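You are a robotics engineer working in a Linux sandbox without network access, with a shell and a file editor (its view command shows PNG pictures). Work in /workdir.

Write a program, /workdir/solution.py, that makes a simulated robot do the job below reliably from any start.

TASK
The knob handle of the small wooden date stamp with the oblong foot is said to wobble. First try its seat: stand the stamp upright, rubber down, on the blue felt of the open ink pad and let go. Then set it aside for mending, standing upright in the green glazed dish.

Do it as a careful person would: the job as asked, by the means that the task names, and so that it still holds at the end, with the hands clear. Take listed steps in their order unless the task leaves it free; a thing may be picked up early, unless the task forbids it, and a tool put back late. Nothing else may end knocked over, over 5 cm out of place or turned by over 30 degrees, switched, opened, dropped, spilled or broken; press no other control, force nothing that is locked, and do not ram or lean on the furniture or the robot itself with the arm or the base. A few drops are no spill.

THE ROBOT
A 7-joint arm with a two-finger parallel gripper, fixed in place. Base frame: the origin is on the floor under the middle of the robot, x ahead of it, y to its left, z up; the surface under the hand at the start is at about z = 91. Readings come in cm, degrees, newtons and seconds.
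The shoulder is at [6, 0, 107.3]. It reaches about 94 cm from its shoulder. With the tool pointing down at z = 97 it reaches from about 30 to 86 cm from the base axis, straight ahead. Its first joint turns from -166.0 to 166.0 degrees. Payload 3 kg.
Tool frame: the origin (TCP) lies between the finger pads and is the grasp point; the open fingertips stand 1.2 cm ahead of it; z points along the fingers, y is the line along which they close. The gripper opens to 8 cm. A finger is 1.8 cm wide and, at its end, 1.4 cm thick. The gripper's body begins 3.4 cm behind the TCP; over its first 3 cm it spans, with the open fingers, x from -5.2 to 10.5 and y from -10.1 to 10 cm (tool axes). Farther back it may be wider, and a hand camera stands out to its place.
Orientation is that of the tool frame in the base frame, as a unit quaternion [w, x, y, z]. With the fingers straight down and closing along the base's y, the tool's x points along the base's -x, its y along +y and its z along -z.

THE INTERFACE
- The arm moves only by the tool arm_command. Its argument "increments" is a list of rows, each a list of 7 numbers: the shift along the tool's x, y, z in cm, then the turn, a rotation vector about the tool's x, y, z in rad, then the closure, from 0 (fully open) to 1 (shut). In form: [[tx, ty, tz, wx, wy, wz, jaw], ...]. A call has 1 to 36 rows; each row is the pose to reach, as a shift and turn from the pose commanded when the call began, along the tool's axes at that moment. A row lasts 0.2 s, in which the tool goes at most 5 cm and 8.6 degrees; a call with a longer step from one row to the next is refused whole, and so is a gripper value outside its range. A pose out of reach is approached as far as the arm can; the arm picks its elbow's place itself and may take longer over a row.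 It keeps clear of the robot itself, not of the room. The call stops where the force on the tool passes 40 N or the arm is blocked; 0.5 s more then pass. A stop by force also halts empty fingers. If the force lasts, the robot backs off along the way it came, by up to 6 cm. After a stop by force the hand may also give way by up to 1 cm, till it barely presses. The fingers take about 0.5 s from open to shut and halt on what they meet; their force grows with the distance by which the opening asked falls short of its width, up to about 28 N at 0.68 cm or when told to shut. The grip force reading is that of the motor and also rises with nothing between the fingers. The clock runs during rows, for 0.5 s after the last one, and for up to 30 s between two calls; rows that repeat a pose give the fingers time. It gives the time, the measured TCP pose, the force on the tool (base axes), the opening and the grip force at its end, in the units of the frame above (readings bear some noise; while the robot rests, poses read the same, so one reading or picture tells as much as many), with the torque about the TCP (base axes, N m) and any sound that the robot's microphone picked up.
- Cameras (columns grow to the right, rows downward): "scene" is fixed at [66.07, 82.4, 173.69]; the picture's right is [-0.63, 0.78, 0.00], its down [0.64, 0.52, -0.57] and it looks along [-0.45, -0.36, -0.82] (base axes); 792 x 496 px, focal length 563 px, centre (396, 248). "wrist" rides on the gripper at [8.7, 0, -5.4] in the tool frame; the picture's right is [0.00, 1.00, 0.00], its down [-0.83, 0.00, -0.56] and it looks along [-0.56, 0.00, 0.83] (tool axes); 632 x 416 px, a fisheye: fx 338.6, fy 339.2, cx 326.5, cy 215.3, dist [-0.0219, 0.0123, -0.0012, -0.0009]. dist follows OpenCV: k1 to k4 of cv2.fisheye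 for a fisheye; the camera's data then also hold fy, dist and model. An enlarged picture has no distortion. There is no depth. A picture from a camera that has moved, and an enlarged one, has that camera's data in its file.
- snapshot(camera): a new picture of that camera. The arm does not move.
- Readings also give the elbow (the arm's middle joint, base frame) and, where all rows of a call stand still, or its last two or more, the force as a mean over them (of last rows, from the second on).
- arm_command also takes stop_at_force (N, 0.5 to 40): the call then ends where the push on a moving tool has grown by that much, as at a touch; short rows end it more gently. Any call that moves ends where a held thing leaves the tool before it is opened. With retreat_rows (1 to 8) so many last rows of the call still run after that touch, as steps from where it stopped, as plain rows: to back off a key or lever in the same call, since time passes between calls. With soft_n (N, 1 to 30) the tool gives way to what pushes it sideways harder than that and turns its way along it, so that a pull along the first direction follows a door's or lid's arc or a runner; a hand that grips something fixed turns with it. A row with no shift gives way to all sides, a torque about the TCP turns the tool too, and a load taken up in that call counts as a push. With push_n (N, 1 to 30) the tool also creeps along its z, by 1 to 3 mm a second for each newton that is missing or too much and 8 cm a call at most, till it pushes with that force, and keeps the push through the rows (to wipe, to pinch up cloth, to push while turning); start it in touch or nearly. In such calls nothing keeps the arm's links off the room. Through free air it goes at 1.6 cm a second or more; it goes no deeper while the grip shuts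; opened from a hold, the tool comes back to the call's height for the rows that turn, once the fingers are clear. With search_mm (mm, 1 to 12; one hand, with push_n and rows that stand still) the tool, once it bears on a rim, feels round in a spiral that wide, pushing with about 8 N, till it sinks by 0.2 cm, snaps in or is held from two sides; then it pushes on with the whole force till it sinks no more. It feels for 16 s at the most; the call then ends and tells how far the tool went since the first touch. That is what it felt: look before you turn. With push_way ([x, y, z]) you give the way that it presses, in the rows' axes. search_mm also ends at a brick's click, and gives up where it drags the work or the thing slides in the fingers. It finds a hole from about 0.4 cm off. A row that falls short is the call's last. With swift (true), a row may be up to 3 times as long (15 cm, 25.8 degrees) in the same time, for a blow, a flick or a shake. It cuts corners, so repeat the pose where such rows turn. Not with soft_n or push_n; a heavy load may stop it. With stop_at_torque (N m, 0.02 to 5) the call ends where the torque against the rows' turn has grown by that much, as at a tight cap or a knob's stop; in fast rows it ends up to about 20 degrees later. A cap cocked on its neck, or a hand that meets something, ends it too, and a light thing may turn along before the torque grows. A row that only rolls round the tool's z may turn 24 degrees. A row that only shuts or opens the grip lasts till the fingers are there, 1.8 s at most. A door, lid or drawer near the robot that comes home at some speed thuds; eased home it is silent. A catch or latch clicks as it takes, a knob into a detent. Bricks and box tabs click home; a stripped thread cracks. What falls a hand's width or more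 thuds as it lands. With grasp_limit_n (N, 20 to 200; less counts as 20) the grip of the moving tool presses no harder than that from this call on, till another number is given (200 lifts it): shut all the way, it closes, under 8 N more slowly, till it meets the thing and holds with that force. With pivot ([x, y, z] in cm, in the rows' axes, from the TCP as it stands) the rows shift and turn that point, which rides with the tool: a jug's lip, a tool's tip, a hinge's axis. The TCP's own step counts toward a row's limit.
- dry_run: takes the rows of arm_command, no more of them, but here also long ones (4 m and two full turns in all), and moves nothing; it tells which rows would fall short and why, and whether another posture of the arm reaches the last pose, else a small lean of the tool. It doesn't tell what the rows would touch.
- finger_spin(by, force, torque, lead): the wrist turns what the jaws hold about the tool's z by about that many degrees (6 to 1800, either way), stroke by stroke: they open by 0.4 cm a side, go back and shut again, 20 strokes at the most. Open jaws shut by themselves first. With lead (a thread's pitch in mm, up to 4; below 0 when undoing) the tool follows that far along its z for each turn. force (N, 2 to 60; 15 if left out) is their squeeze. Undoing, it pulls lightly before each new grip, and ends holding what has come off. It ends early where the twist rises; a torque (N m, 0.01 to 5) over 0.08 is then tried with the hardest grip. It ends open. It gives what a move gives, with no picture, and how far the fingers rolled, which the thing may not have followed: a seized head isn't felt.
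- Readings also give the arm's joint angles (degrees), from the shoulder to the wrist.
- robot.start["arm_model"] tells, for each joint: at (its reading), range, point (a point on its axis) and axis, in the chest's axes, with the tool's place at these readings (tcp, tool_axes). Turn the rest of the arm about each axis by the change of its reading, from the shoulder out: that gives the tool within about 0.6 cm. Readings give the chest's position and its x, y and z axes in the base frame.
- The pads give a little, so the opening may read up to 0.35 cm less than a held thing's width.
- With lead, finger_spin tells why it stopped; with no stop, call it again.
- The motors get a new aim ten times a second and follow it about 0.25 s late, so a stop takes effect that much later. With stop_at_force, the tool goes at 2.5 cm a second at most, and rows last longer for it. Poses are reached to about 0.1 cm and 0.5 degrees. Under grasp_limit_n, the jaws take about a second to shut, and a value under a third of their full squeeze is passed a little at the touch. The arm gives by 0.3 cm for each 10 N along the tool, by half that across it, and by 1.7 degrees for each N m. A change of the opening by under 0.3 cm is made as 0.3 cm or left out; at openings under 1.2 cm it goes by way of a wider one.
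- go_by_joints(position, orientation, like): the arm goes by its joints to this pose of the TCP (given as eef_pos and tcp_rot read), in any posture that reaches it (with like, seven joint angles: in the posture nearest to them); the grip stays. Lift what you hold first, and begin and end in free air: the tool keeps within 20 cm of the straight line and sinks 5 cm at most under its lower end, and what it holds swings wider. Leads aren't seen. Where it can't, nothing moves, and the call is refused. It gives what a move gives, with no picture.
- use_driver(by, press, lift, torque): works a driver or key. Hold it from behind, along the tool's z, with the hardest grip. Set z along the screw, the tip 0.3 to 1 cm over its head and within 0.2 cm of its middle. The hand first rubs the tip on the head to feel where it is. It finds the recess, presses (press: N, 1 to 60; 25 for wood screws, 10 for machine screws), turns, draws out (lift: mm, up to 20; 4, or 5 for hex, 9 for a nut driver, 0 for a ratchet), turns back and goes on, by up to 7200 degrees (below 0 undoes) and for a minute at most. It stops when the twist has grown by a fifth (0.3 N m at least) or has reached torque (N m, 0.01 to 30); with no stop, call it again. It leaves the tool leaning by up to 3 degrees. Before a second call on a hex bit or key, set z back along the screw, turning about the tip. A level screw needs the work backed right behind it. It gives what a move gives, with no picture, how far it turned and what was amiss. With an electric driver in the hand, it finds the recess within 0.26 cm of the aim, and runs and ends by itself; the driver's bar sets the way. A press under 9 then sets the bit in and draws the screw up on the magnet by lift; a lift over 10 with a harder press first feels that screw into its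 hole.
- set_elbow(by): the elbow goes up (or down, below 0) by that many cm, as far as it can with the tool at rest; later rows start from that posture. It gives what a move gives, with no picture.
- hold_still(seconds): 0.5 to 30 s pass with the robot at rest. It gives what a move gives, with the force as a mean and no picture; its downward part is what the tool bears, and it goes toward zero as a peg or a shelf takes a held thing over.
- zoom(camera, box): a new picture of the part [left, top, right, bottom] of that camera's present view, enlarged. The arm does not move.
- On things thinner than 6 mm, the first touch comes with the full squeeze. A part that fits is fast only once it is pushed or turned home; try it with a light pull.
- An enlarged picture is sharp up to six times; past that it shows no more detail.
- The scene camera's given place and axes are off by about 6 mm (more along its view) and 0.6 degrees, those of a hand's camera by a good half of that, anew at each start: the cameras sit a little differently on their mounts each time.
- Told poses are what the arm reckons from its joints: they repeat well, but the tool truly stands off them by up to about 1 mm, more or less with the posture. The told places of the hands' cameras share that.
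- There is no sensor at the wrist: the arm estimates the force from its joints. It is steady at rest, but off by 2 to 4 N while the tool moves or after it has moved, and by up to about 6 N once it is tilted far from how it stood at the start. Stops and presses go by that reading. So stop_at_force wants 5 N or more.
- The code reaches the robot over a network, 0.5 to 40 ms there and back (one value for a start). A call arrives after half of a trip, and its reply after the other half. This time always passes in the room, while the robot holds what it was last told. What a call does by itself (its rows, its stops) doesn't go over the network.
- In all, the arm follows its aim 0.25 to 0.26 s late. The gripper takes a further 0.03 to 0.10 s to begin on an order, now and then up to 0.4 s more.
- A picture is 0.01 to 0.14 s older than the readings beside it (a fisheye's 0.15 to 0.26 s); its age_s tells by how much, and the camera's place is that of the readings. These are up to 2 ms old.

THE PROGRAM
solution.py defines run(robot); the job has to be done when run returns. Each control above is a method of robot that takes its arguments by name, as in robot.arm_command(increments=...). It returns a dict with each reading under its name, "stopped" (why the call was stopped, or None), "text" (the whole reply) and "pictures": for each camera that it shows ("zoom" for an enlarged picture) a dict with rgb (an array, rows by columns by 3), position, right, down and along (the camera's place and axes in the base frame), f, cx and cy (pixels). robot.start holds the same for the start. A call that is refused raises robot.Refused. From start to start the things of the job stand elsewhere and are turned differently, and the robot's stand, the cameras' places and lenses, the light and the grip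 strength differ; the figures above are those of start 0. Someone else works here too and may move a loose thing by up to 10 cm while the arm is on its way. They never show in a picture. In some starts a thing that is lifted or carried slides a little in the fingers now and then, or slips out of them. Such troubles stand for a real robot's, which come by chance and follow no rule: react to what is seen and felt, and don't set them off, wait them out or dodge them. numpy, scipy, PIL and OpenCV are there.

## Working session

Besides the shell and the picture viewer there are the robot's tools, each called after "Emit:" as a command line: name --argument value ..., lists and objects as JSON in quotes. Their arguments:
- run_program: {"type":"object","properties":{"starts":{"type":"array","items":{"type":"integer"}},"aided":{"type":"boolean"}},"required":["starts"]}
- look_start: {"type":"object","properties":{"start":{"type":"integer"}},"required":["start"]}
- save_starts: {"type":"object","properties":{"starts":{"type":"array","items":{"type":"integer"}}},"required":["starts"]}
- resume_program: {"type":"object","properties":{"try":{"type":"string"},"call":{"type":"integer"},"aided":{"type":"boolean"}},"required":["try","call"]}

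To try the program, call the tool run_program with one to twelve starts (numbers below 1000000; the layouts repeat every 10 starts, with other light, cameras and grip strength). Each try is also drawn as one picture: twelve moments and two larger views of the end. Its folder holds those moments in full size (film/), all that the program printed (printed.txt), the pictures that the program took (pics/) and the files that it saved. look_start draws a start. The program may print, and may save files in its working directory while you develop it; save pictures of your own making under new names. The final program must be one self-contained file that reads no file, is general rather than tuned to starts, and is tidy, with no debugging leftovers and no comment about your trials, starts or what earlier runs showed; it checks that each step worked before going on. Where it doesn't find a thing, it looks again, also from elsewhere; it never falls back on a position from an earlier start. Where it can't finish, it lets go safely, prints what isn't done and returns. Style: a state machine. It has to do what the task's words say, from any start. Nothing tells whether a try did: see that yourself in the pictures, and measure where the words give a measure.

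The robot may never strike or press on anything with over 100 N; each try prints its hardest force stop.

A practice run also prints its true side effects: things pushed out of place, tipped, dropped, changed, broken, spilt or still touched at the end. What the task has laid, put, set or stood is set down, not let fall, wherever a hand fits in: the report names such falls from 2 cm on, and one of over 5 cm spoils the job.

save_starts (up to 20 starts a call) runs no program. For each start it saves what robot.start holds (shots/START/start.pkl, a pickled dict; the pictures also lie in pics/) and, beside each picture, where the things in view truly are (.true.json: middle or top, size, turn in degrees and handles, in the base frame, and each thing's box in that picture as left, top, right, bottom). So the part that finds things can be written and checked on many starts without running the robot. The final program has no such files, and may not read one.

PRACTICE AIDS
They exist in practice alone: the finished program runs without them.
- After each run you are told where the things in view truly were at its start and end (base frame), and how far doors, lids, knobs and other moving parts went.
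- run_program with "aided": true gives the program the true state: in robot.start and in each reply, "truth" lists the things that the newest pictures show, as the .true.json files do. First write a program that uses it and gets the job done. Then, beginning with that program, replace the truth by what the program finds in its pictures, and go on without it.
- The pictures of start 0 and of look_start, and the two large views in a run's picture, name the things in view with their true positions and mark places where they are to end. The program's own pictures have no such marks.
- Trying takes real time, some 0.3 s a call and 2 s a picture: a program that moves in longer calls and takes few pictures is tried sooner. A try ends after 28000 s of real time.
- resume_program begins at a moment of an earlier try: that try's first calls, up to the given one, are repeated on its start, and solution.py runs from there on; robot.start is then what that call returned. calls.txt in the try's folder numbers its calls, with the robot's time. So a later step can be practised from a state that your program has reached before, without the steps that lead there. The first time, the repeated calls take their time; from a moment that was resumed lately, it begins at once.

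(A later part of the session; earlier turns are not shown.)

View /workdir/dev/scene2.png

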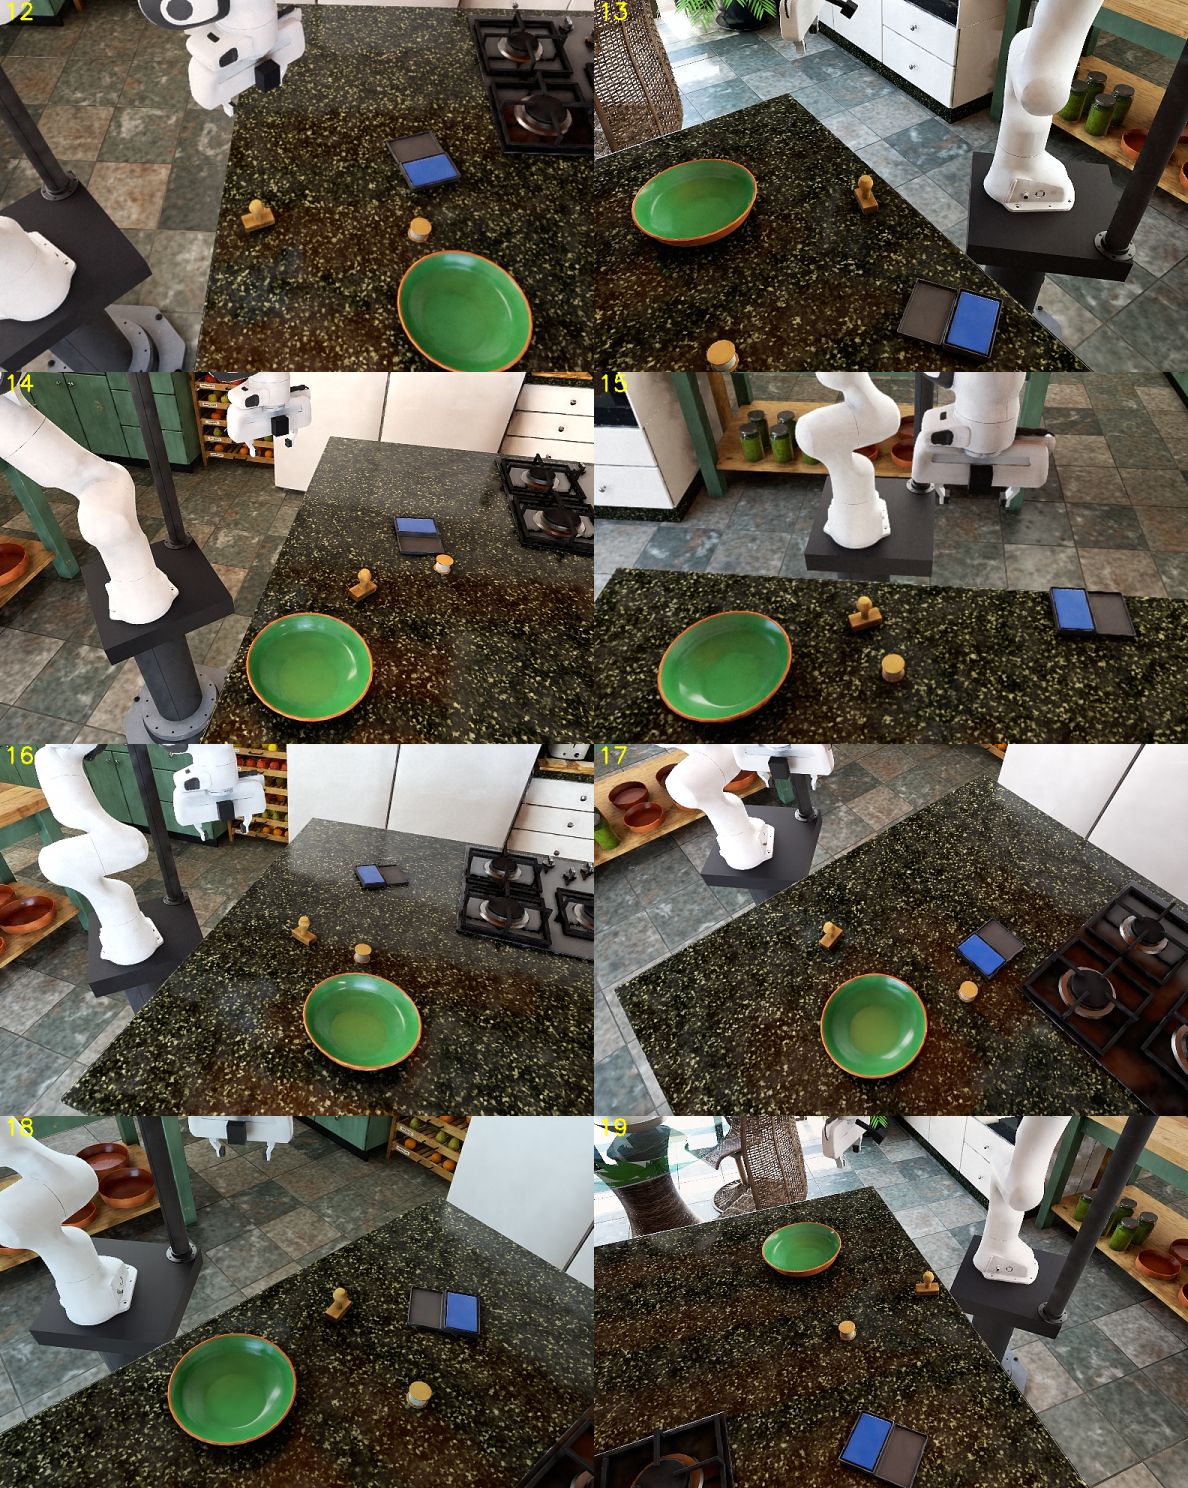

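```bash
cd /workdir; python -c "
import json,pickle,numpy as np
for s in range(20):
    T={}
    for c in ('scene','wrist'):
      for t in json.load(open(f'shots/{s}/pics/000_{c}.true.json'))['things']:
        if 'top' in t: T[t['name']+'T']=t
        else: T[t['name']]=t
    f=lambda t:(t.get('centre',t.get('top'))[:2],t['yaw'],round(float(np.hypot(t.get('centre',t.get('top'))[0]-6,t.get('centre',t.get('top'))[1])),1))
    print(s,*[f(T[k]) for k in ('date stamp','ink padT','quince bowlT')], sorted(T) if len(T)>6 else '')
"
cat > solution.py <<'E'
import numpy as np, pickle
from scipy.spatial.transform import Rotation as Rot
def R_of(q): return Rot.from_quat([q[1],q[2],q[3],q[0]]).as_matrix()
def tool(yaw,lean):
    # camera-side (+x) horizontal direction yaw; lean>0: fingers lean toward +x side (camera on top)
    c,s=np.cos(np.radians(yaw)),np.sin(np.radians(yaw))
    R=np.array([[c,s,0],[s,-c,0],[0,0,-1.]])
    return R@Rot.from_rotvec([0,np.radians(lean),0]).as_matrix()
def run(robot):
    st=robot.start
    print([ (t['name'],t.get('centre',t.get('top'))) for t in st['truth']] if isinstance(st['truth'],list) else st['truth'])
    S=[t for t in st['truth'] if t['name']=='date stamp'][0]
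    p=np.array(S['centre']); p[2]=96.2
    cur={'p':np.array(st['eef_pos']),'R':R_of(st['tcp_rot'])}
    def rows(P,R,jaw=0,n=None):
        d=cur['R'].T@(P-cur['p']); w=Rot.from_matrix(cur['R'].T@R).as_rotvec()
        n=n or int(max(np.linalg.norm(d)/4,np.degrees(np.linalg.norm(w))/8))+1
        return [[*map(float,d*k/n),*map(float,w*k/n),jaw] for k in range(1,n+1)]
    def go(P,R):
        r=robot.arm_command(increments=rows(P,R)); cur['p']=np.array(P);cur['R']=R
        print(r['text'],list(r['pictures'])); return r
    r=robot.dry_run(increments=rows(np.array([12.5,89.4,98]),tool(180,0),n=4)); print(r)
    r=robot.dry_run(increments=rows(p+[0,0,10],tool(90,30),n=4)); print(r)
    z=robot.zoom(camera='scene',box=[310,260,400,330]); print({k:v for k,v in z['pictures']['zoom'].items() if k!='rgb'},z['pictures']['zoom']['rgb'].shape,z['text'])
    def shot():
        r=robot.snapshot(camera='wrist'); c=r['pictures']['wrist']
        v=np.array([c['right'],c['down'],c['along']])@(p-[0,0,1.7]-c['position']); th=np.arctan2(np.hypot(*v[:2]),v[2]); uv=v[:2]/np.hypot(*v[:2])*th*c['f']+[c['cx'],c['cy']]
        z=robot.zoom(camera='wrist',box=[int(uv[0]-100),int(uv[1]-100),int(uv[0]+100),int(uv[1]+100)])
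        print({k:v for k,v in z['pictures']['zoom'].items() if k!='rgb'},z['pictures']['zoom']['rgb'].shape)
    go(p+[0,0,12],tool(153,0))
    R=tool(153,-30); go(p+[0,0,8]-R[:,2]*6,R); go(p-R[:,2]*6,R); shot()
    go(p+[0,0,10]-R[:,2]*6,R)
    R=tool(243,-30); go(p+[0,0,8]-R[:,2]*6,R); go(p-R[:,2]*6,R); shot()
    go(p+[0,0,10]-R[:,2]*6,R)
    R=tool(153,0); go(p+[0,0,12],R)
    R=tool(55,34); go(p+[0,0,8]-R[:,2]*6,R); shot(); go(p-R[:,2]*5,R); shot()
    go(p,R)
    r=robot.arm_command(increments=[[0,0,0,0,0,0,1]]); print(r['text'])
    r=robot.arm_command(increments=rows(p+[0,0,6],R,1)); print(r['text'],r['truth']); cur['p']=p+[0,0,6]
    r=robot.arm_command(increments=rows(p-[0,0,1],R,1),stop_at_force=5); print(r['text'],r['truth'],r['stopped'])
    r=robot.arm_command(increments=[[0,0,0,0,0,0,0]]); print(r['text'],r['truth'])
E
```

```text
0 ([33.7, 47.2], -117.0, 54.7) ([2.0, 72.4], -171.0, 72.5) ([57.4, 41.7], -31.0, 66.2) 
1 ([34.2, 32.8], 141.0, 43.3) ([0.2, 69.4], 3.0, 69.6) ([56.2, 35.7], 66.0, 61.6) 
2 ([34.6, 40.9], 69.0, 49.9) ([49.6, 75.9], 65.0, 87.5) ([73.8, 53.2], 155.0, 86.2) 
3 ([37.7, 29.5], 120.0, 43.3) ([16.0, 54.1], -101.0, 55.0) ([67.5, 38.5], 108.0, 72.6) 
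4 ([45.8, 42.0], 96.0, 57.9) ([34.2, 69.8], -125.0, 75.3) ([58.0, 19.9], 150.0, 55.7) 
5 ([51.6, 8.7], 116.0, 46.4) ([46.0, 48.8], 1.0, 63.1) ([66.2, -13.0], 122.0, 61.6) 
6 ([40.6, 43.6], -157.0, 55.7) ([21.9, 74.6], -15.0, 76.3) ([70.8, 41.9], -82.0, 77.2) 
7 ([47.9, 40.1], 152.0, 58.0) ([49.3, 77.2], 46.0, 88.5) ([69.9, 53.4], 4.0, 83.3) 
8 ([15.1, 63.6], -29.0, 64.2) ([12.5, 89.4], 173.0, 89.6) ([38.5, 46.5], 66.0, 56.7) 
9 ([18.7, 39.1], -153.0, 41.1) ([16.1, 82.9], 91.0, 83.5) ([55.6, 40.9], -25.0, 64.3) 
10 ([33.7, 47.2], -117.0, 54.7) ([2.0, 72.4], -171.0, 72.5) ([57.4, 41.7], -31.0, 66.2) 
11 ([34.2, 32.8], 140.0, 43.3) ([0.2, 69.4], 3.0, 69.6) ([56.2, 35.7], 66.0, 61.6) 
12 ([34.6, 40.9], 69.0, 49.9) ([49.6, 75.9], 65.0, 87.5) ([73.8, 53.2], 155.0, 86.2) 
13 ([37.7, 29.5], 120.0, 43.3) ([15.9, 54.1], -101.0, 55.0) ([67.5, 38.6], 108.0, 72.6) 
14 ([45.8, 42.0], 96.0, 57.9) ([34.1, 69.8], -125.0, 75.2) ([58.0, 20.0], 150.0, 55.7) 
15 ([51.6, 8.7], 116.0, 46.4) ([46.0, 48.8], 1.0, 63.1) ([66.2, -13.0], 122.0, 61.6) 
16 ([40.6, 43.6], -157.0, 55.7) ([21.9, 74.6], -15.0, 76.3) ([70.8, 41.9], -82.0, 77.2) 
17 ([47.9, 40.1], 152.0, 58.0) ([49.3, 77.2], 46.0, 88.5) ([69.9, 53.4], 4.0, 83.3) 
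18 ([15.0, 63.6], -29.0, 64.2) ([12.4, 89.4], 173.0, 89.6) ([38.5, 46.5], 66.0, 56.7) 
19 ([18.7, 39.1], -153.0, 41.1) ([16.1, 82.9], 91.0, 83.5) ([55.6, 40.9], -25.0, 64.3) 
```

Emit:
run_program --starts '[0]' --aided true

```text
start 0: the program ran to its end; ended at 26 s after 26 calls; force stops 0; side effects: none; picture: runs/002_start0/film.png
truly, at the start (base frame, cm): date stamp middle [33.7, 47.2, 94.5], turned -117.0 degrees; ink pad top [2.0, 72.4, 92.4], turned -171.0 degrees; quince bowl top [57.4, 41.7, 91.7], turned -31.0 degrees; ink pad middle [2.6, 68.8, 91.8], turned -171.0 degrees; wick reel middle [25.0, 66.7, 92.5], turned 0.0 degrees
truly, at the end (base frame, cm): date stamp middle [34.6, 46.9, 94.5], turned -109.0 degrees; ink pad top [2.0, 72.4, 92.4], turned -171.0 degrees; quince bowl top [57.4, 41.7, 91.7], turned -31.0 degrees; wick reel middle [25.0, 66.7, 92.5], turned 0.0 degrees; green glazed dish middle [57.4, 41.7, 94.1], turned -31.0 degrees; ink pad middle [2.6, 68.8, 91.8], turned -171.0 degrees
er_force: 28.3
joint angles: [-36.9, -24.2, 99.3, 138.2, 70.3, 25.5, 102.9]
elbow: [-0.4, 14.99, 135.6]
joints allow a turn about the tool's z of: [10.0, -340.0]
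chest position: [0.03, 0.02, 107.3]
chest axes: [[1.0, 0.0, -0.0001], [0.0, 1.0, -0.0001], [0.0001, 0.0001, 1.0]]
stopped in row 2: the force on the tool changed by as much as was asked; the commanded pose now lies on the row's line, as far along as the tool got [{'name': 'date stamp', 'centre': [34.2, 47.6, 95.3], 'size': [6.0, 3.0, 7.0], 'yaw': -109.0, 'tilt': 10, 'foot_top_z': [91.3, 99.3], 'handles': [[34.1, 47.8, 97.0]]}, {'name': 'ink pad', 'top': [2.0, 72.4, 92.4], 'size': [9.6, 5.8], 'yaw': -171.0}, {'name': 'quince bowl', 'top': [57.4, 41.7, 91.7], 'size': [10.0, 10.0], 'yaw': -31.0}, {'name': 'wick reel', 'centre': [25.0, 66.7, 92.5], 'size': [4.0, 4.0, 3.0], 'yaw': 0.0, 'tilt': 0, 'foot_top_z': [91.0, 94.0]}, {'name': 'green glazed dish', 'centre': [57.4, 41.7, 94.1], 'size': [22.0, 22.0, 6.2], 'yaw': -31.0, 'tilt': 0, 'foot_top_z': [91.0, 97.2]}, {'name': 'ink pad', 'centre': [2.6, 68.8, 91.8], 'size': [11.0, 14.4, 1.6], 'yaw': -171.0, 'tilt': 0, 'foot_top_z': [91.0, 92.6]}] stopped in row 2: the force on the tool changed by as much as was asked; the commanded pose now lies on the row's line, as far along as the tool got
clock: 25.7
eef_pos: [33.96, 46.35, 95.54]
tcp_rot: [-0.104, 0.726, 0.65, 0.199]
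ft_force: [0.4, 2.4, 1.9]
mean force: [0.4, 2.44, 1.83]
moment: [-0.01, 0.06, -0.15]
finger_gap: 8.0
finger_force: 0.1
joint angles: [-36.9, -24.2, 99.3, 138.2, 70.3, 25.6, 103.0]
elbow: [-0.48, 15.01, 135.61]
joints allow a turn about the tool's z of: [10.0, -340.0]
chest position: [0.02, 0.01, 107.3]
chest axes: [[1.0, 0.0, 0.0], [0.0, 1.0, 0.0], [0.0, 0.0, 1.0]] [{'name': 'date stamp', 'centre': [34.6, 46.9, 94.5], 'size': [6.0, 3.0, 7.0], 'yaw': -109.0, 'tilt': 0, 'foot_top_z': [91.0, 98.0], 'handles': [[34.6, 46.9, 96.2]]}, {'name': 'ink pad', 'top': [2.0, 72.4, 92.4], 'size': [9.6, 5.8], 'yaw': -171.0}, {'name': 'quince bowl', 'top': [57.4, 41.7, 91.7], 'size': [10.0, 10.0], 'yaw': -31.0}, {'name': 'wick reel', 'centre': [25.0, 66.7, 92.5], 'size': [4.0, 4.0, 3.0], 'yaw': 0.0, 'tilt': 0, 'foot_top_z': [91.0, 94.0]}, {'name': 'green glazed dish', 'centre': [57.4, 41.7, 94.1], 'size': [22.0, 22.0, 6.2], 'yaw': -31.0, 'tilt': 0, 'foot_top_z': [91.0, 97.2]}, {'name': 'ink pad', 'centre': [2.6, 68.8, 91.8], 'size': [11.0, 14.4, 1.6], 'yaw': -171.0, 'tilt': 0, 'foot_top_z': [91.0, 92.6]}]
```

```bash
cd /workdir; ls runs/002_start0 runs/002_start0/pics; cut -c1-420 runs/002_start0/printed.txt | grep -v -E '^(chest|moment|finger_force: 0.1|finger_gap: 8.0)' | head -120
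```

```text
runs/002_start0:
calls.txt
film
film.png
pics
printed.txt
solution.py

runs/002_start0/pics:
000_scene.json
000_scene.png
000_wrist.json
000_wrist.png
003_zoom.json
003_zoom.png
007_wrist.json
007_wrist.png
008_zoom.json
008_zoom.png
013_wrist.json
013_wrist.png
014_zoom.json
014_zoom.png
020_wrist.json
020_wrist.png
021_zoom.json
021_zoom.png
023_wrist.json
023_wrist.png
024_zoom.json
024_zoom.png
[('date stamp', [33.7, 47.2, 94.5]), ('ink pad', [2.0, 72.4, 92.4]), ('quince bowl', [57.4, 41.7, 91.7]), ('ink pad', [2.6, 68.8, 91.8]), ('wick reel', [25.0, 66.7, 92.5])]
{'stopped': None, 'text': 'would fall short: row 4 (row 4: the arm is stretched; short by 11.0 cm and 0.0 degrees; no clear posture reaches the last pose from here)', 'would fall short': 'row 4 (row 4: the arm is stretched; short by 11.0 cm and 0.0 degrees; no clear posture reaches the last pose from here)', 'truth': [{'name': 'date stamp', 'centre': [33.7, 47.2, 94.5], 'size': [6.0, 3.0, 7.0], 'yaw': -117.0, 'tilt':
{'stopped': None, 'text': 'every row is in reach', 'every row is in reach': '', 'truth': [{'name': 'date stamp', 'centre': [33.7, 47.2, 94.5], 'size': [6.0, 3.0, 7.0], 'yaw': -117.0, 'tilt': 0, 'foot_top_z': [91.0, 98.0], 'handles': [[33.7, 47.2, 96.2]]}, {'name': 'ink pad', 'top': [2.0, 72.4, 92.4], 'size': [9.6, 5.8], 'yaw': -171.0}, {'name': 'quince bowl', 'top': [57.4, 41.7, 91.7], 'size': [10.0, 10.0], 'yaw': -3
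{'position': array([ 66.07,  82.4 , 173.69]), 'right': array([-0.6309,  0.7758,  0.    ]), 'down': array([ 0.6352,  0.5166, -0.5741]), 'along': array([-0.4454, -0.3623, -0.8188]), 'f': 3989.8, 'cx': 686.5, 'cy': -85.0, 'age_s': 0.045} (496, 792, 3) 7.09 times; it has an f, cx and cy of its own
clock: 2.1
eef_pos: [33.82, 47.17, 108.24]
tcp_rot: [0.001, 0.233, 0.972, 0.0]
ft_force: [1.2, 1.7, 1.3]
finger_force: 0.0
joint angles: [49.4, -0.4, 10.1, 117.4, -0.1, 63.1, 86.5]
elbow: [10.0, 6.91, 139.01]
joints allow a turn about the tool's z of: [30.0, -290.0]
clock: 3.5
eef_pos: [31.15, 48.56, 109.44]
tcp_rot: [0.252, 0.227, 0.939, -0.059]
ft_force: [1.5, 0.3, 1.2]
finger_force: 0.0
joint angles: [55.1, 1.3, 16.9, 115.2, -31.8, 71.5, 111.7]
elbow: [9.0, 8.49, 138.7]
joints allow a turn about the tool's z of: [0.0, -320.0]
clock: 4.6
eef_pos: [31.07, 48.57, 101.36]
tcp_rot: [0.252, 0.226, 0.939, -0.06]
ft_force: [1.3, 0.8, 1.1]
finger_force: 0.0
joint angles: [54.7, 6.5, 16.9, 120.7, -35.9, 63.1, 118.1]
elbow: [10.68, 10.7, 137.8]
joints allow a turn about the tool's z of: [0.0, -320.0]
{'position': array([ 22.11,  53.07, 101.66]), 'right': array([0.4537, 0.8911, 0.0018]), 'down': array([ 0.388 , -0.1994,  0.8999]), 'along': array([ 0.8023, -0.4076, -0.4362]), 'f': 989.9, 'cx': 317.4, 'cy': 376.7, 'age_s': 0.17} (632, 632, 3)
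clock: 5.8
eef_pos: [31.03, 48.58, 111.45]
tcp_rot: [0.25, 0.226, 0.94, -0.059]
ft_force: [0.7, 1.3, -1.2]
finger_force: 0.0
joint angles: [54.3, 0.4, 17.9, 113.4, -30.9, 73.8, 110.0]
elbow: [8.61, 8.0, 138.8]
joints allow a turn about the tool's z of: [0.0, -310.0]
clock: 8.7
eef_pos: [32.3, 44.55, 109.32]
tcp_rot: [0.222, -0.505, 0.823, 0.138]
ft_force: [1.8, 2.5, 0.1]
finger_force: 0.0
joint angles: [74.3, -18.1, -15.5, 145.4, -5.8, 22.0, 0.0]
elbow: [7.52, -2.81, 139.8]
joints allow a turn about the tool's z of: [160.0, -250.0]
clock: 9.8
eef_pos: [32.41, 44.49, 101.37]
tcp_rot: [0.222, -0.503, 0.824, 0.138]
ft_force: [0.1, 1.7, 0.3]
finger_force: 0.0
joint angles: [76.2, -9.1, -17.6, 150.3, -1.2, 8.3, -3.6]
elbow: [9.1, 2.1, 139.69]
joints allow a turn about the tool's z of: [170.0, -250.0]
{'position': array([ 27.85,  35.28, 101.65]), 'right': array([-0.8906,  0.4549,  0.0042]), 'down': array([0.1995, 0.3822, 0.9023]), 'along': array([ 0.4088,  0.8044, -0.4311]), 'f': 990.6, 'cx': 303.8, 'cy': 373.6, 'age_s': 0.187} (632, 632, 3)
clock: 11.0
eef_pos: [32.34, 44.45, 111.39]
tcp_rot: [0.221, -0.504, 0.824, 0.136]
ft_force: [0.3, 2.7, 0.2]
joint angles: [74.7, -19.9, -15.7, 143.7, -6.9, 25.6, 1.1]
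elbow: [7.3, -3.8, 139.69]
joints allow a turn about the tool's z of: [160.0, -250.0]
clock: 14.0
eef_pos: [33.72, 47.21, 108.23]
tcp_rot: [0.001, 0.234, 0.972, 0.001]
ft_force: [-0.2, 1.0, -0.4]
finger_force: 0.0
joint angles: [60.7, -0.6, -1.1, 117.6, -0.2, 62.9, 86.8]
elbow: [10.02, 6.8, 139.01]
joints allow a turn about the tool's z of: [30.0, -290.0]
clock: 16.8
eef_pos: [32.35, 45.21, 108.86]
tcp_rot: [-0.104, 0.726, 0.65, 0.2]
ft_force: [1.3, 0.4, -0.2]
joint angles: [-6.3, -32.3, 61.7, 137.7, 53.0, 42.8, 118.7]
elbow: [-6.7, 8.7, 136.1]
out of reach, approached as far as the arm can: row 10 (row 10: the arm would meet the robot's body; short by 0.2 cm and 5.0 degrees)
joints allow a turn about the tool's z of: [0.0, -360.0]
{'position': array([ 32.29,  50.69, 117.39]), 'right': array([ 0.9853, -0.1329,  0.1077]), 'down': array([-0.1486, -0.9768,  0.154 ]), 'along': array([ 0.0848, -0.1677, -0.9822]), 'f': 997.6, 'cx': 347.9, 'cy': 333.7, 'age_s': 0.187} (632, 632, 3)
clock: 18.1
eef_pos: [33.23, 44.31, 100.14]
tcp_rot: [-0.103, 0.725, 0.651, 0.2]
ft_force: [0.0, 1.9, 0.3]
joint angles: [-16.1, -23.9, 76.7, 142.3, 61.0, 29.0, 109.8]
elbow: [-2.41, 10.8, 136.99]
joints allow a turn about the tool's z of: [10.0, -340.0]
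{'position': array([ 33.13,  49.81, 108.67]), 'right': array([ 0.9855, -0.1309,  0.1082]), 'down': array([-0.1467, -0.977 ,  0.1544]), 'along': array([ 0.0855, -0.1681, -0.9821]), 'f': 993.4, 'cx': 368.0, 'cy': 296.7, 'age_s': 0.159} (632, 632, 3)
clock: 19.0
eef_pos: [33.96, 46.39, 95.59]
tcp_rot: [-0.104, 0.725, 0.651, 0.199]
ft_force: [0.8, 2.0, -0.9]
joint angles: [-37.8, -21.6, 100.7, 138.5, 67.4, 23.4, 104.5]
elbow: [0.6, 14.39, 136.09]
joints allow a turn about the tool's z of: [10.0, -340.0]
clock: 20.2
eef_pos: [33.93, 46.4, 95.6]
tcp_rot: [-0.104, 0.725, 0.651, 0.199]
ft_force: [0.8, 2.3, -0.7]
mean force: [0.75, 2.19, -0.83]
finger_gap: 2.55
finger_force: 27.7
joint angles: [-37.7, -21.6, 100.6, 138.5, 67.4, 23.4, 104.5]
elbow: [0.6, 14.39, 136.09]
joints allow a turn about the tool's z of: [10.0, -340.0]
clock: 21.2
eef_pos: [33.42, 47.38, 101.54]
tcp_rot: [-0.104, 0.725, 0.651, 0.199]
ft_force: [1.7, 1.2, -2.1]
finger_gap: 2.55
finger_force: 28.0
joint angles: [-22.2, -25.0, 82.5, 137.1, 58.7, 31.3, 113.8]
elbow: [-2.39, 12.2, 136.41]
joints allow a turn about the tool's z of: [0.0, -350.0]
clock: 24.6
eef_pos: [34.01, 46.3, 95.53]
tcp_rot: [-0.104, 0.726, 0.65, 0.199]
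ft_force: [0.3, 2.6, 1.2]
finger_gap: 1.32
finger_force: 28.3
joint angles: [-36.9, -24.2, 99.3, 138.2, 70.3, 25.5, 102.9]
elbow: [-0.4, 14.99, 135.6]
```

View /workdir/runs/002_start0/film.png

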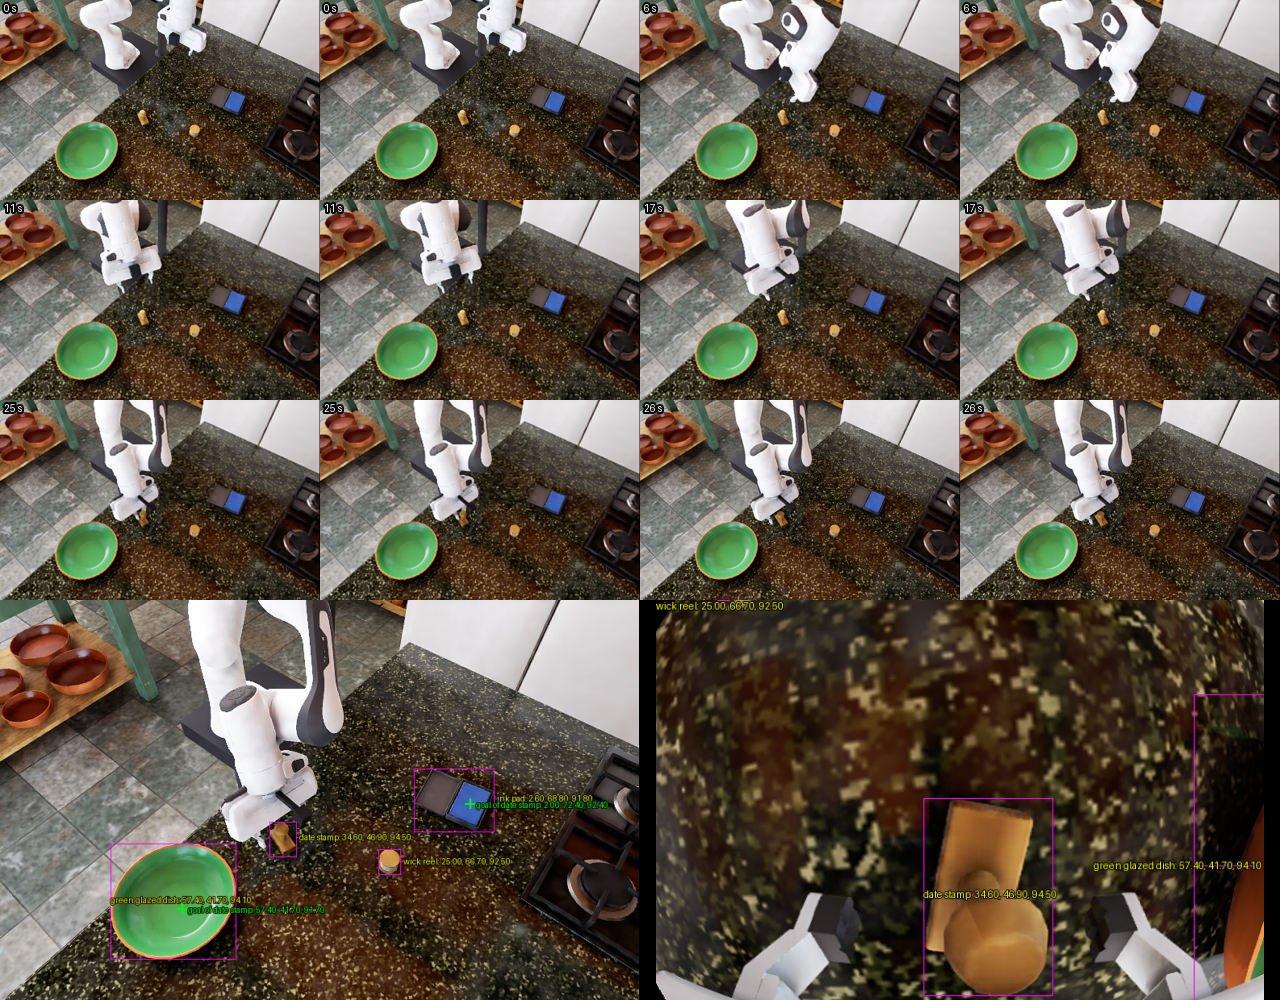

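```bash
cd /workdir; python -c "
import cv2,numpy as np
P='runs/002_start0/pics/'
a=[cv2.imread(P+f'{n:03d}_zoom.png') for n in (8,14,21,24)]
cv2.imwrite('dev/a.png',np.vstack([np.hstack(a[:2]),np.hstack(a[2:])]))
"; cat runs/002_start0/calls.txt | cut -c1-150
```

```text
1 0.1 s dry_run
2 0.1 s dry_run
3 0.1 s zoom
4 2.1 s arm_command
5 3.5 s arm_command
6 4.6 s arm_command
7 4.6 s snapshot
8 4.6 s zoom
9 5.8 s arm_command
10 8.7 s arm_command
11 9.8 s arm_command
12 9.8 s snapshot
13 9.9 s zoom
14 11.0 s arm_command
15 14.0 s arm_command
16 16.8 s arm_command
17 16.8 s snapshot
18 16.8 s zoom
19 18.1 s arm_command
20 18.1 s snapshot
21 18.1 s zoom
22 19.0 s arm_command
23 20.2 s arm_command
24 21.2 s arm_command
25 24.6 s arm_command
26 25.7 s arm_command
```

View /workdir/dev/a.png

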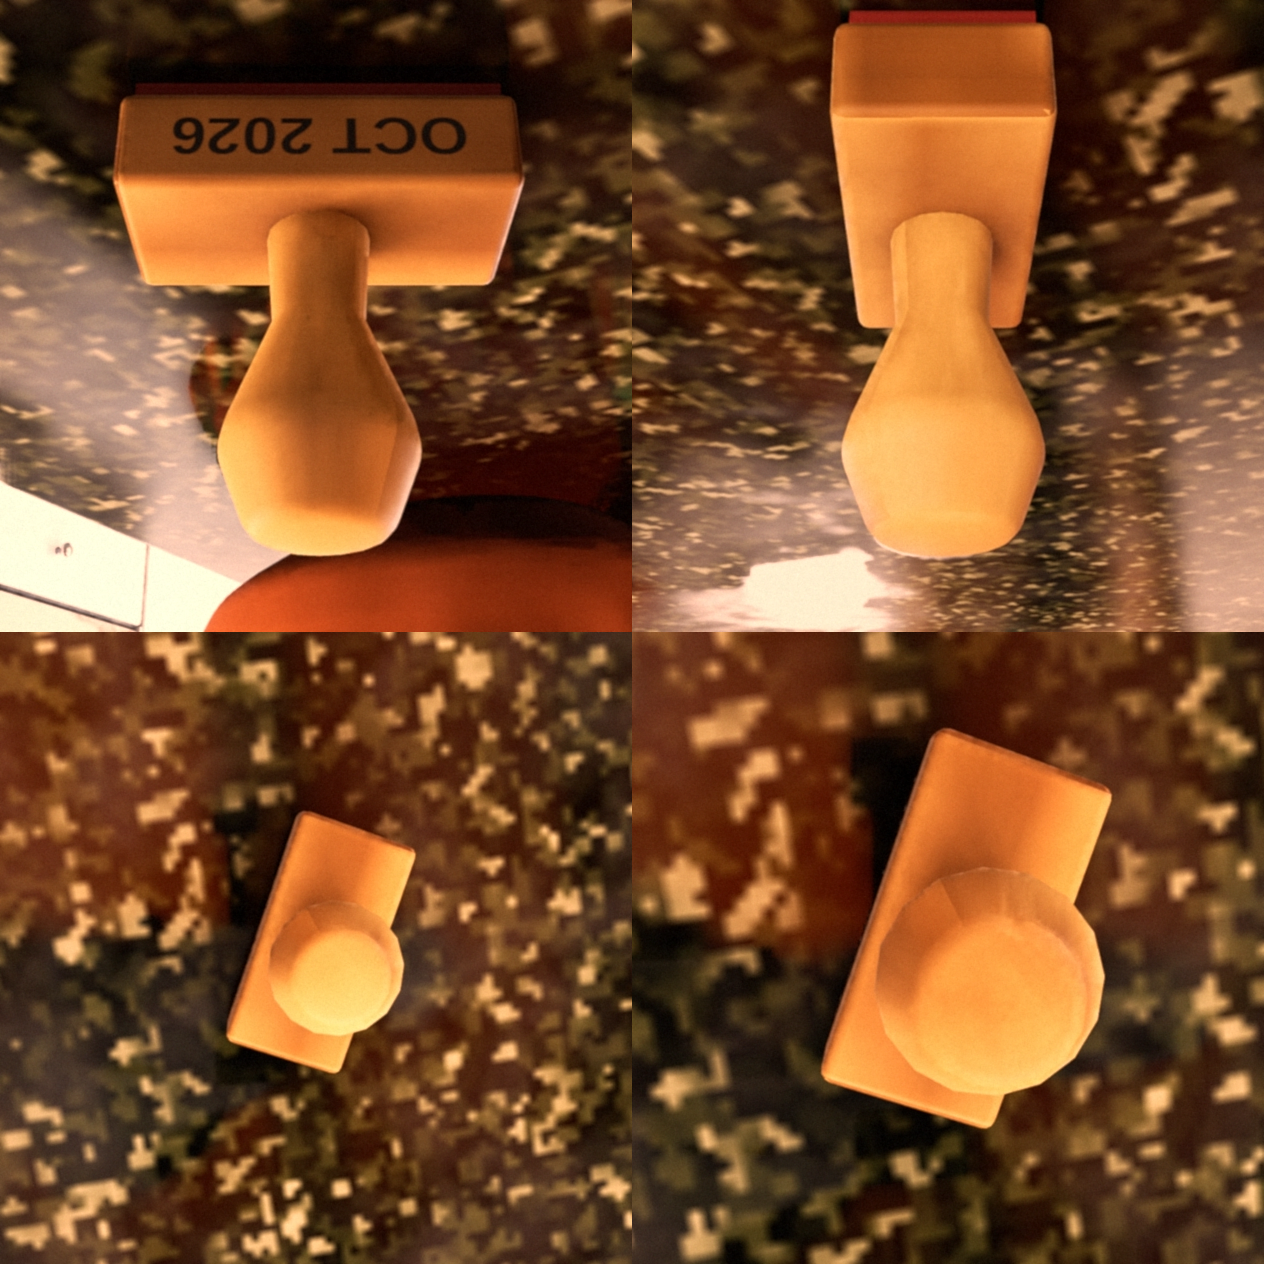

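View /workdir/runs/002_start0/pics/003_zoom.png

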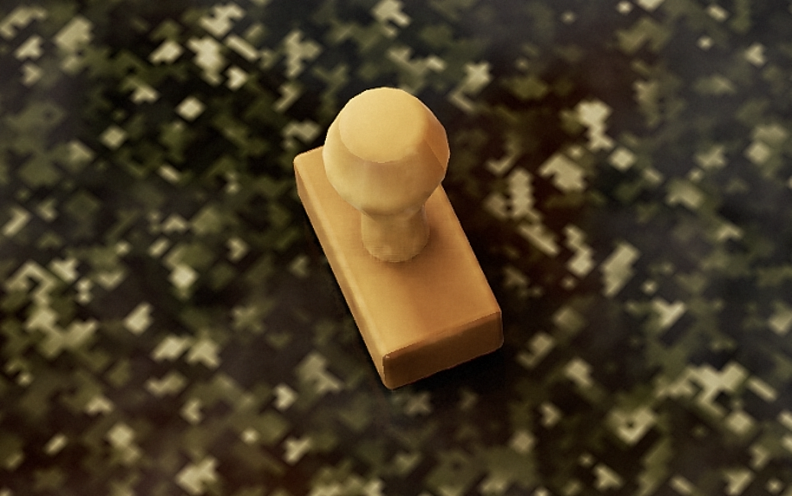

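```bash
cd /workdir; grep -o "\] \[[^]]*\]$" runs/002_start0/printed.txt | sort | uniq -c | head; grep -n "^chest axes" runs/002_start0/printed.txt | cut -c1-130| head -3
cat > dev/shape.py <<'E'
import cv2,json,numpy as np
from scipy.optimize import least_squares
P='runs/002_start0/pics/'
cams={n:json.load(open(P+f'{n:03d}_zoom.json')) for n in (8,14,21,24)}
def proj(c,X,d):
    R=np.array([c['right'],c['down'],c['along']]); v=(np.atleast_2d(X)-c['position'])@R.T-d
    return v[:,:2]/v[:,2:]*c['f']+[c['cx'],c['cy']]
yaw=np.radians(-117);Rz=np.array([[np.cos(yaw),-np.sin(yaw),0],[np.sin(yaw),np.cos(yaw),0],[0,0,1]]);o=np.array([33.7,47.2,91])
prof=[(1.9,.8),(3.6,.68),(5.7,1.4),(6.8,1.05),(7,.7)]
def parts(prof,z0,z1):
    out=[np.array([[x,y,z] for x in(-3,3) for y in (-1.5,1.5) for z in (z0,z1)])]
    a=np.linspace(0,2*np.pi,24,endpoint=False)
    ring=lambda z,r:np.c_[r*np.cos(a),r*np.sin(a),np.full(24,z)]
    for p,q in zip(prof,prof[1:]): out.append(np.vstack([ring(*p),ring(*q)]))
    return out
ims={n:cv2.imread(P+f'{n:03d}_zoom.png') for n in cams}
M={}
for n,im in ims.items():
    h=cv2.cvtColor(cv2.GaussianBlur(im,(0,0),1),cv2.COLOR_BGR2HSV)
    m=((h[...,0]>=10)&(h[...,0]<22)&(h[...,1]>120)&(h[...,2]>110)).astype(np.uint8)
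    m=cv2.morphologyEx(m,cv2.MORPH_CLOSE,np.ones((9,9)));m=cv2.morphologyEx(m,cv2.MORPH_OPEN,cv2.getStructuringElement(2,(21,21)))
    k,l,s,_=cv2.connectedComponentsWithStats(m);m=(l==1+s[1:,4].argmax()).astype(np.uint8)
    c=cv2.findContours(m,0,1)[0];cv2.drawContours(m,c,-1,1,-1);M[n]=m.astype(np.float32)
def render(n,x):
    d=x[:3];prof=[(x[4],x[5]),(x[6],x[7]),(x[8],x[9]),(x[10],x[11]),(7,x[12])]
    m=np.zeros((632,632),np.uint8)
    for p in parts(prof,x[3],x[4]):
        uv=proj(cams[n],p@Rz.T+o,d); cv2.fillConvexPoly(m,cv2.convexHull((uv*16).astype(np.int32)),255,cv2.LINE_AA,4)
    return m/255.
from scipy.optimize import minimize
x0=np.array([0,0,0,.3,1.9,.8,3.6,.68,5.7,1.4,6.8,1.05,.7])
f=lambda x:sum(np.abs(render(n,x)-M[n]).sum() for n in cams)
r=minimize(f,x0,method='Powell',options=dict(xtol=.01,ftol=.001,direc=np.eye(13)*.1));print(r.x.round(2),r.fun)
a=[]
for n in cams:
    im=ims[n].copy();c=cv2.findContours((render(n,r.x)>.5).astype(np.uint8),0,1)[0];cv2.drawContours(im,c,-1,(255,255,0),1);a.append(im[:,100:532])
cv2.imwrite('dev/a.png',cv2.resize(np.hstack(a),None,fx=.75,fy=.75,interpolation=cv2.INTER_AREA))
E
python dev/shape.py
```

```text
     11 ] []
16:chest axes: [[1.0, -0.0001, 0.0], [0.0001, 1.0, 0.0], [0.0, 0.0, 1.0]] []
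28:chest axes: [[1.0, 0.0, 0.0001], [0.0, 1.0, 0.0], [-0.0001, 0.0, 1.0]] []
40:chest axes: [[1.0, 0.0, 0.0], [0.0, 1.0, 0.0], [0.0, 0.0, 1.0]] []
[ 0.01 -0.06 -0.38  1.26  1.87  1.21  2.22  0.46  5.69  1.6   6.49  1.04
  0.66] 51829.24705882353
```

View /workdir/dev/a.png

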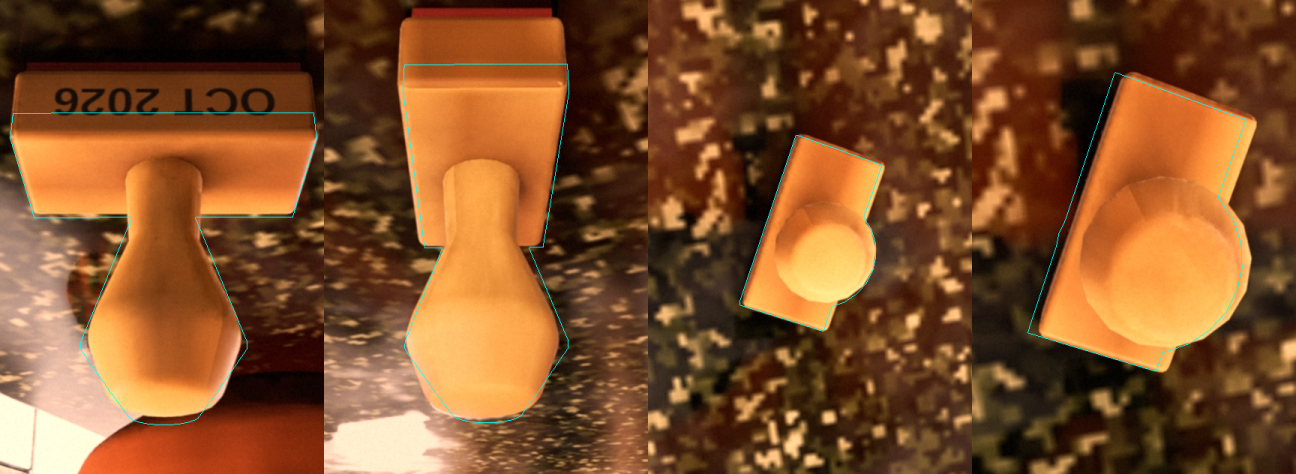

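Emit:
save_starts --starts '[20,21,22,23,24,25,26,27,28,29,30,31,32,33,34,35,36,37,38,39]'

```text
shots/20: start.pkl, pics/000_scene.true.json, pics/000_wrist.true.json
shots/21: start.pkl, pics/000_scene.true.json, pics/000_wrist.true.json
shots/22: start.pkl, pics/000_scene.true.json, pics/000_wrist.true.json
shots/23: start.pkl, pics/000_scene.true.json, pics/000_wrist.true.json
shots/24: start.pkl, pics/000_scene.true.json, pics/000_wrist.true.json
shots/25: start.pkl, pics/000_scene.true.json, pics/000_wrist.true.json
shots/26: start.pkl, pics/000_scene.true.json, pics/000_wrist.true.json
shots/27: start.pkl, pics/000_scene.true.json, pics/000_wrist.true.json
shots/28: start.pkl, pics/000_scene.true.json, pics/000_wrist.true.json
shots/29: start.pkl, pics/000_scene.true.json, pics/000_wrist.true.json
shots/30: start.pkl, pics/000_scene.true.json, pics/000_wrist.true.json
shots/31: start.pkl, pics/000_scene.true.json, pics/000_wrist.true.json
shots/32: start.pkl, pics/000_scene.true.json, pics/000_wrist.true.json
shots/33: start.pkl, pics/000_scene.true.json, pics/000_wrist.true.json
shots/34: start.pkl, pics/000_scene.true.json, pics/000_wrist.true.json
shots/35: start.pkl, pics/000_scene.true.json, pics/000_wrist.true.json
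shots/36: start.pkl, pics/000_scene.true.json, pics/000_wrist.true.json
shots/37: start.pkl, pics/000_scene.true.json, pics/000_wrist.true.json
shots/38: start.pkl, pics/000_scene.true.json, pics/000_wrist.true.json
shots/39: start.pkl, pics/000_scene.true.json, pics/000_wrist.true.json
```

Emit:
save_starts --starts '[40,41,42,43,44,45,46,47,48,49,50,51,52,53,54,55,56,57,58,59]'

```text
shots/40: start.pkl, pics/000_scene.true.json, pics/000_wrist.true.json
shots/41: start.pkl, pics/000_scene.true.json, pics/000_wrist.true.json
shots/42: start.pkl, pics/000_scene.true.json, pics/000_wrist.true.json
shots/43: start.pkl, pics/000_scene.true.json, pics/000_wrist.true.json
shots/44: start.pkl, pics/000_scene.true.json, pics/000_wrist.true.json
shots/45: start.pkl, pics/000_scene.true.json, pics/000_wrist.true.json
shots/46: start.pkl, pics/000_scene.true.json, pics/000_wrist.true.json
shots/47: start.pkl, pics/000_scene.true.json, pics/000_wrist.true.json
shots/48: start.pkl, pics/000_scene.true.json, pics/000_wrist.true.json
shots/49: start.pkl, pics/000_scene.true.json, pics/000_wrist.true.json
shots/50: start.pkl, pics/000_scene.true.json, pics/000_wrist.true.json
shots/51: start.pkl, pics/000_scene.true.json, pics/000_wrist.true.json
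shots/52: start.pkl, pics/000_scene.true.json, pics/000_wrist.true.json
shots/53: start.pkl, pics/000_scene.true.json, pics/000_wrist.true.json
shots/54: start.pkl, pics/000_scene.true.json, pics/000_wrist.true.json
shots/55: start.pkl, pics/000_scene.true.json, pics/000_wrist.true.json
shots/56: start.pkl, pics/000_scene.true.json, pics/000_wrist.true.json
shots/57: start.pkl, pics/000_scene.true.json, pics/000_wrist.true.json
shots/58: start.pkl, pics/000_scene.true.json, pics/000_wrist.true.json
shots/59: start.pkl, pics/000_scene.true.json, pics/000_wrist.true.json
```

Emit:
save_starts --starts '[500060,500061,500062,500063,500064,500065,500066,500067,500068,500069,900070,900071,900072,900073,900074,900075,900076,900077,900078,900079]'

```text
shots/500060: start.pkl, pics/000_scene.true.json, pics/000_wrist.true.json
shots/500061: start.pkl, pics/000_scene.true.json, pics/000_wrist.true.json
shots/500062: start.pkl, pics/000_scene.true.json, pics/000_wrist.true.json
shots/500063: start.pkl, pics/000_scene.true.json, pics/000_wrist.true.json
shots/500064: start.pkl, pics/000_scene.true.json, pics/000_wrist.true.json
shots/500065: start.pkl, pics/000_scene.true.json, pics/000_wrist.true.json
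shots/500066: start.pkl, pics/000_scene.true.json, pics/000_wrist.true.json
shots/500067: start.pkl, pics/000_scene.true.json, pics/000_wrist.true.json
shots/500068: start.pkl, pics/000_scene.true.json, pics/000_wrist.true.json
shots/500069: start.pkl, pics/000_scene.true.json, pics/000_wrist.true.json
shots/900070: start.pkl, pics/000_scene.true.json, pics/000_wrist.true.json
shots/900071: start.pkl, pics/000_scene.true.json, pics/000_wrist.true.json
shots/900072: start.pkl, pics/000_scene.true.json, pics/000_wrist.true.json
shots/900073: start.pkl, pics/000_scene.true.json, pics/000_wrist.true.json
shots/900074: start.pkl, pics/000_scene.true.json, pics/000_wrist.true.json
shots/900075: start.pkl, pics/000_scene.true.json, pics/000_wrist.true.json
shots/900076: start.pkl, pics/000_scene.true.json, pics/000_wrist.true.json
shots/900077: start.pkl, pics/000_scene.true.json, pics/000_wrist.true.json
shots/900078: start.pkl, pics/000_scene.true.json, pics/000_wrist.true.json
shots/900079: start.pkl, pics/000_scene.true.json, pics/000_wrist.true.json
```

```bash
cd /workdir; cat > dev/shape2.py <<'E'
exec(open('dev/shape.py').read().split("ims={n")[0])
from scipy.spatial.transform import Rotation as Rot
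def pr(n,X,x):
    c=cams[n];R=np.array([c['right'],c['down'],c['along']]); v=Rot.from_rotvec(x[3:6]).apply((np.atleast_2d(X)-c['position'])@R.T-x[:3])
    return v[:,:2]/v[:,2:]*c['f']+[c['cx'],c['cy']]
W=lambda p:np.array(p)@Rz.T+o
obs={8:[('b',120,97),('b',517,97),('t',113,176),('t',525,176),('t',141,286),('t',495,286)],
14:[('b',833-632,24),('b',1053-632,24),('t',830-632,116),('t',1057-632,116),('t',858-632,328),('t',1023-632,329)],
21:[('t',298,810-632),('t',417,849-632),('t',226,1040-632),('t',338,1075-632)],
24:[('t',936-632,726-632),('t',1114-632,790-632),('t',820-632,1080-632),('t',992-632,1130-632)]}
def res(x):
    r=[]
    for n,L in obs.items():
        for k,u,v in L:
            z=x[6] if k=='b' else x[7]
            uv=pr(n,W([[a,b,z] for a in(-3,3) for b in(-1.5,1.5)])+[x[8],x[9],0],x)-[u,v]
            r+=list(uv[np.hypot(*uv.T).argmin()])
    return np.r_[r,x[3:6]/.005,x[:3]/.3,x[8:10]/.03]
s=least_squares(res,[0,0,0,0,0,0,.3,1.9,0,0]);x=s.x;print(x.round(3),np.abs(s.fun).max())
for nm,v,l,r in [('base',240,268,370),('neck',320,270,365),('wide',452,218,422),('top',520,240,400)]:
    c=cams[8]
    f=lambda y:np.r_[pr(8,W([[0,0,y[0]]]),x)[0,1]-v,abs(np.diff(pr(8,W([[y[1],0,y[0]],[-y[1],0,y[0]]]),x)[:,0]))-(r-l)]
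    print(nm,least_squares(f,[4,1]).x.round(2))
E
python dev/shape2.py
python -c "
import json,glob
Z=set()
for f in glob.glob('shots/*/pics/*.true.json'):
    for t in json.load(open(f))['things']:
        Z.add((t['name'],tuple(t['size']),tuple(t.get('foot_top_z',t.get('top',[0,0,0])[2:]))))
for z in sorted(Z):print(z)
"
python -c "
import pickle,cv2,numpy as np,os
ss=sorted(map(int,os.listdir('shots')))[20:]
ims=[]
for s in ss:
    d=pickle.load(open(f'shots/{s}/start.pkl','rb'))
    im=cv2.resize(d['pictures']['scene']['rgb'][:,:,::-1],(264,165),interpolation=cv2.INTER_AREA)
    cv2.putText(im,str(s),(3,14),0,.5,(0,255,255),1)
    ims.append(im)
cv2.imwrite(f'dev/a.png',np.vstack([np.hstack(ims[i:i+6]) for i in range(0,60,6)]))
"
```

```text
[-0.222 -0.079 -0.034  0.003 -0.01  -0.008  0.298  1.85   0.112 -0.06 ] 7.449981105032236
base [1.94 0.8 ]
neck [3.37 0.72]
wide [5.5  1.44]
top [6.49 1.1 ]
('date stamp', (6.0, 3.0, 7.0), (91.0, 98.0))
('green glazed dish', (22.0, 22.0, 6.2), (91.0, 97.2))
('ink pad', (9.6, 5.8), (92.4,))
('ink pad', (11.0, 14.4, 1.6), (91.0, 92.6))
('quince bowl', (10.0, 10.0), (91.7,))
('wick reel', (4.0, 4.0, 3.0), (91.0, 94.0))
```

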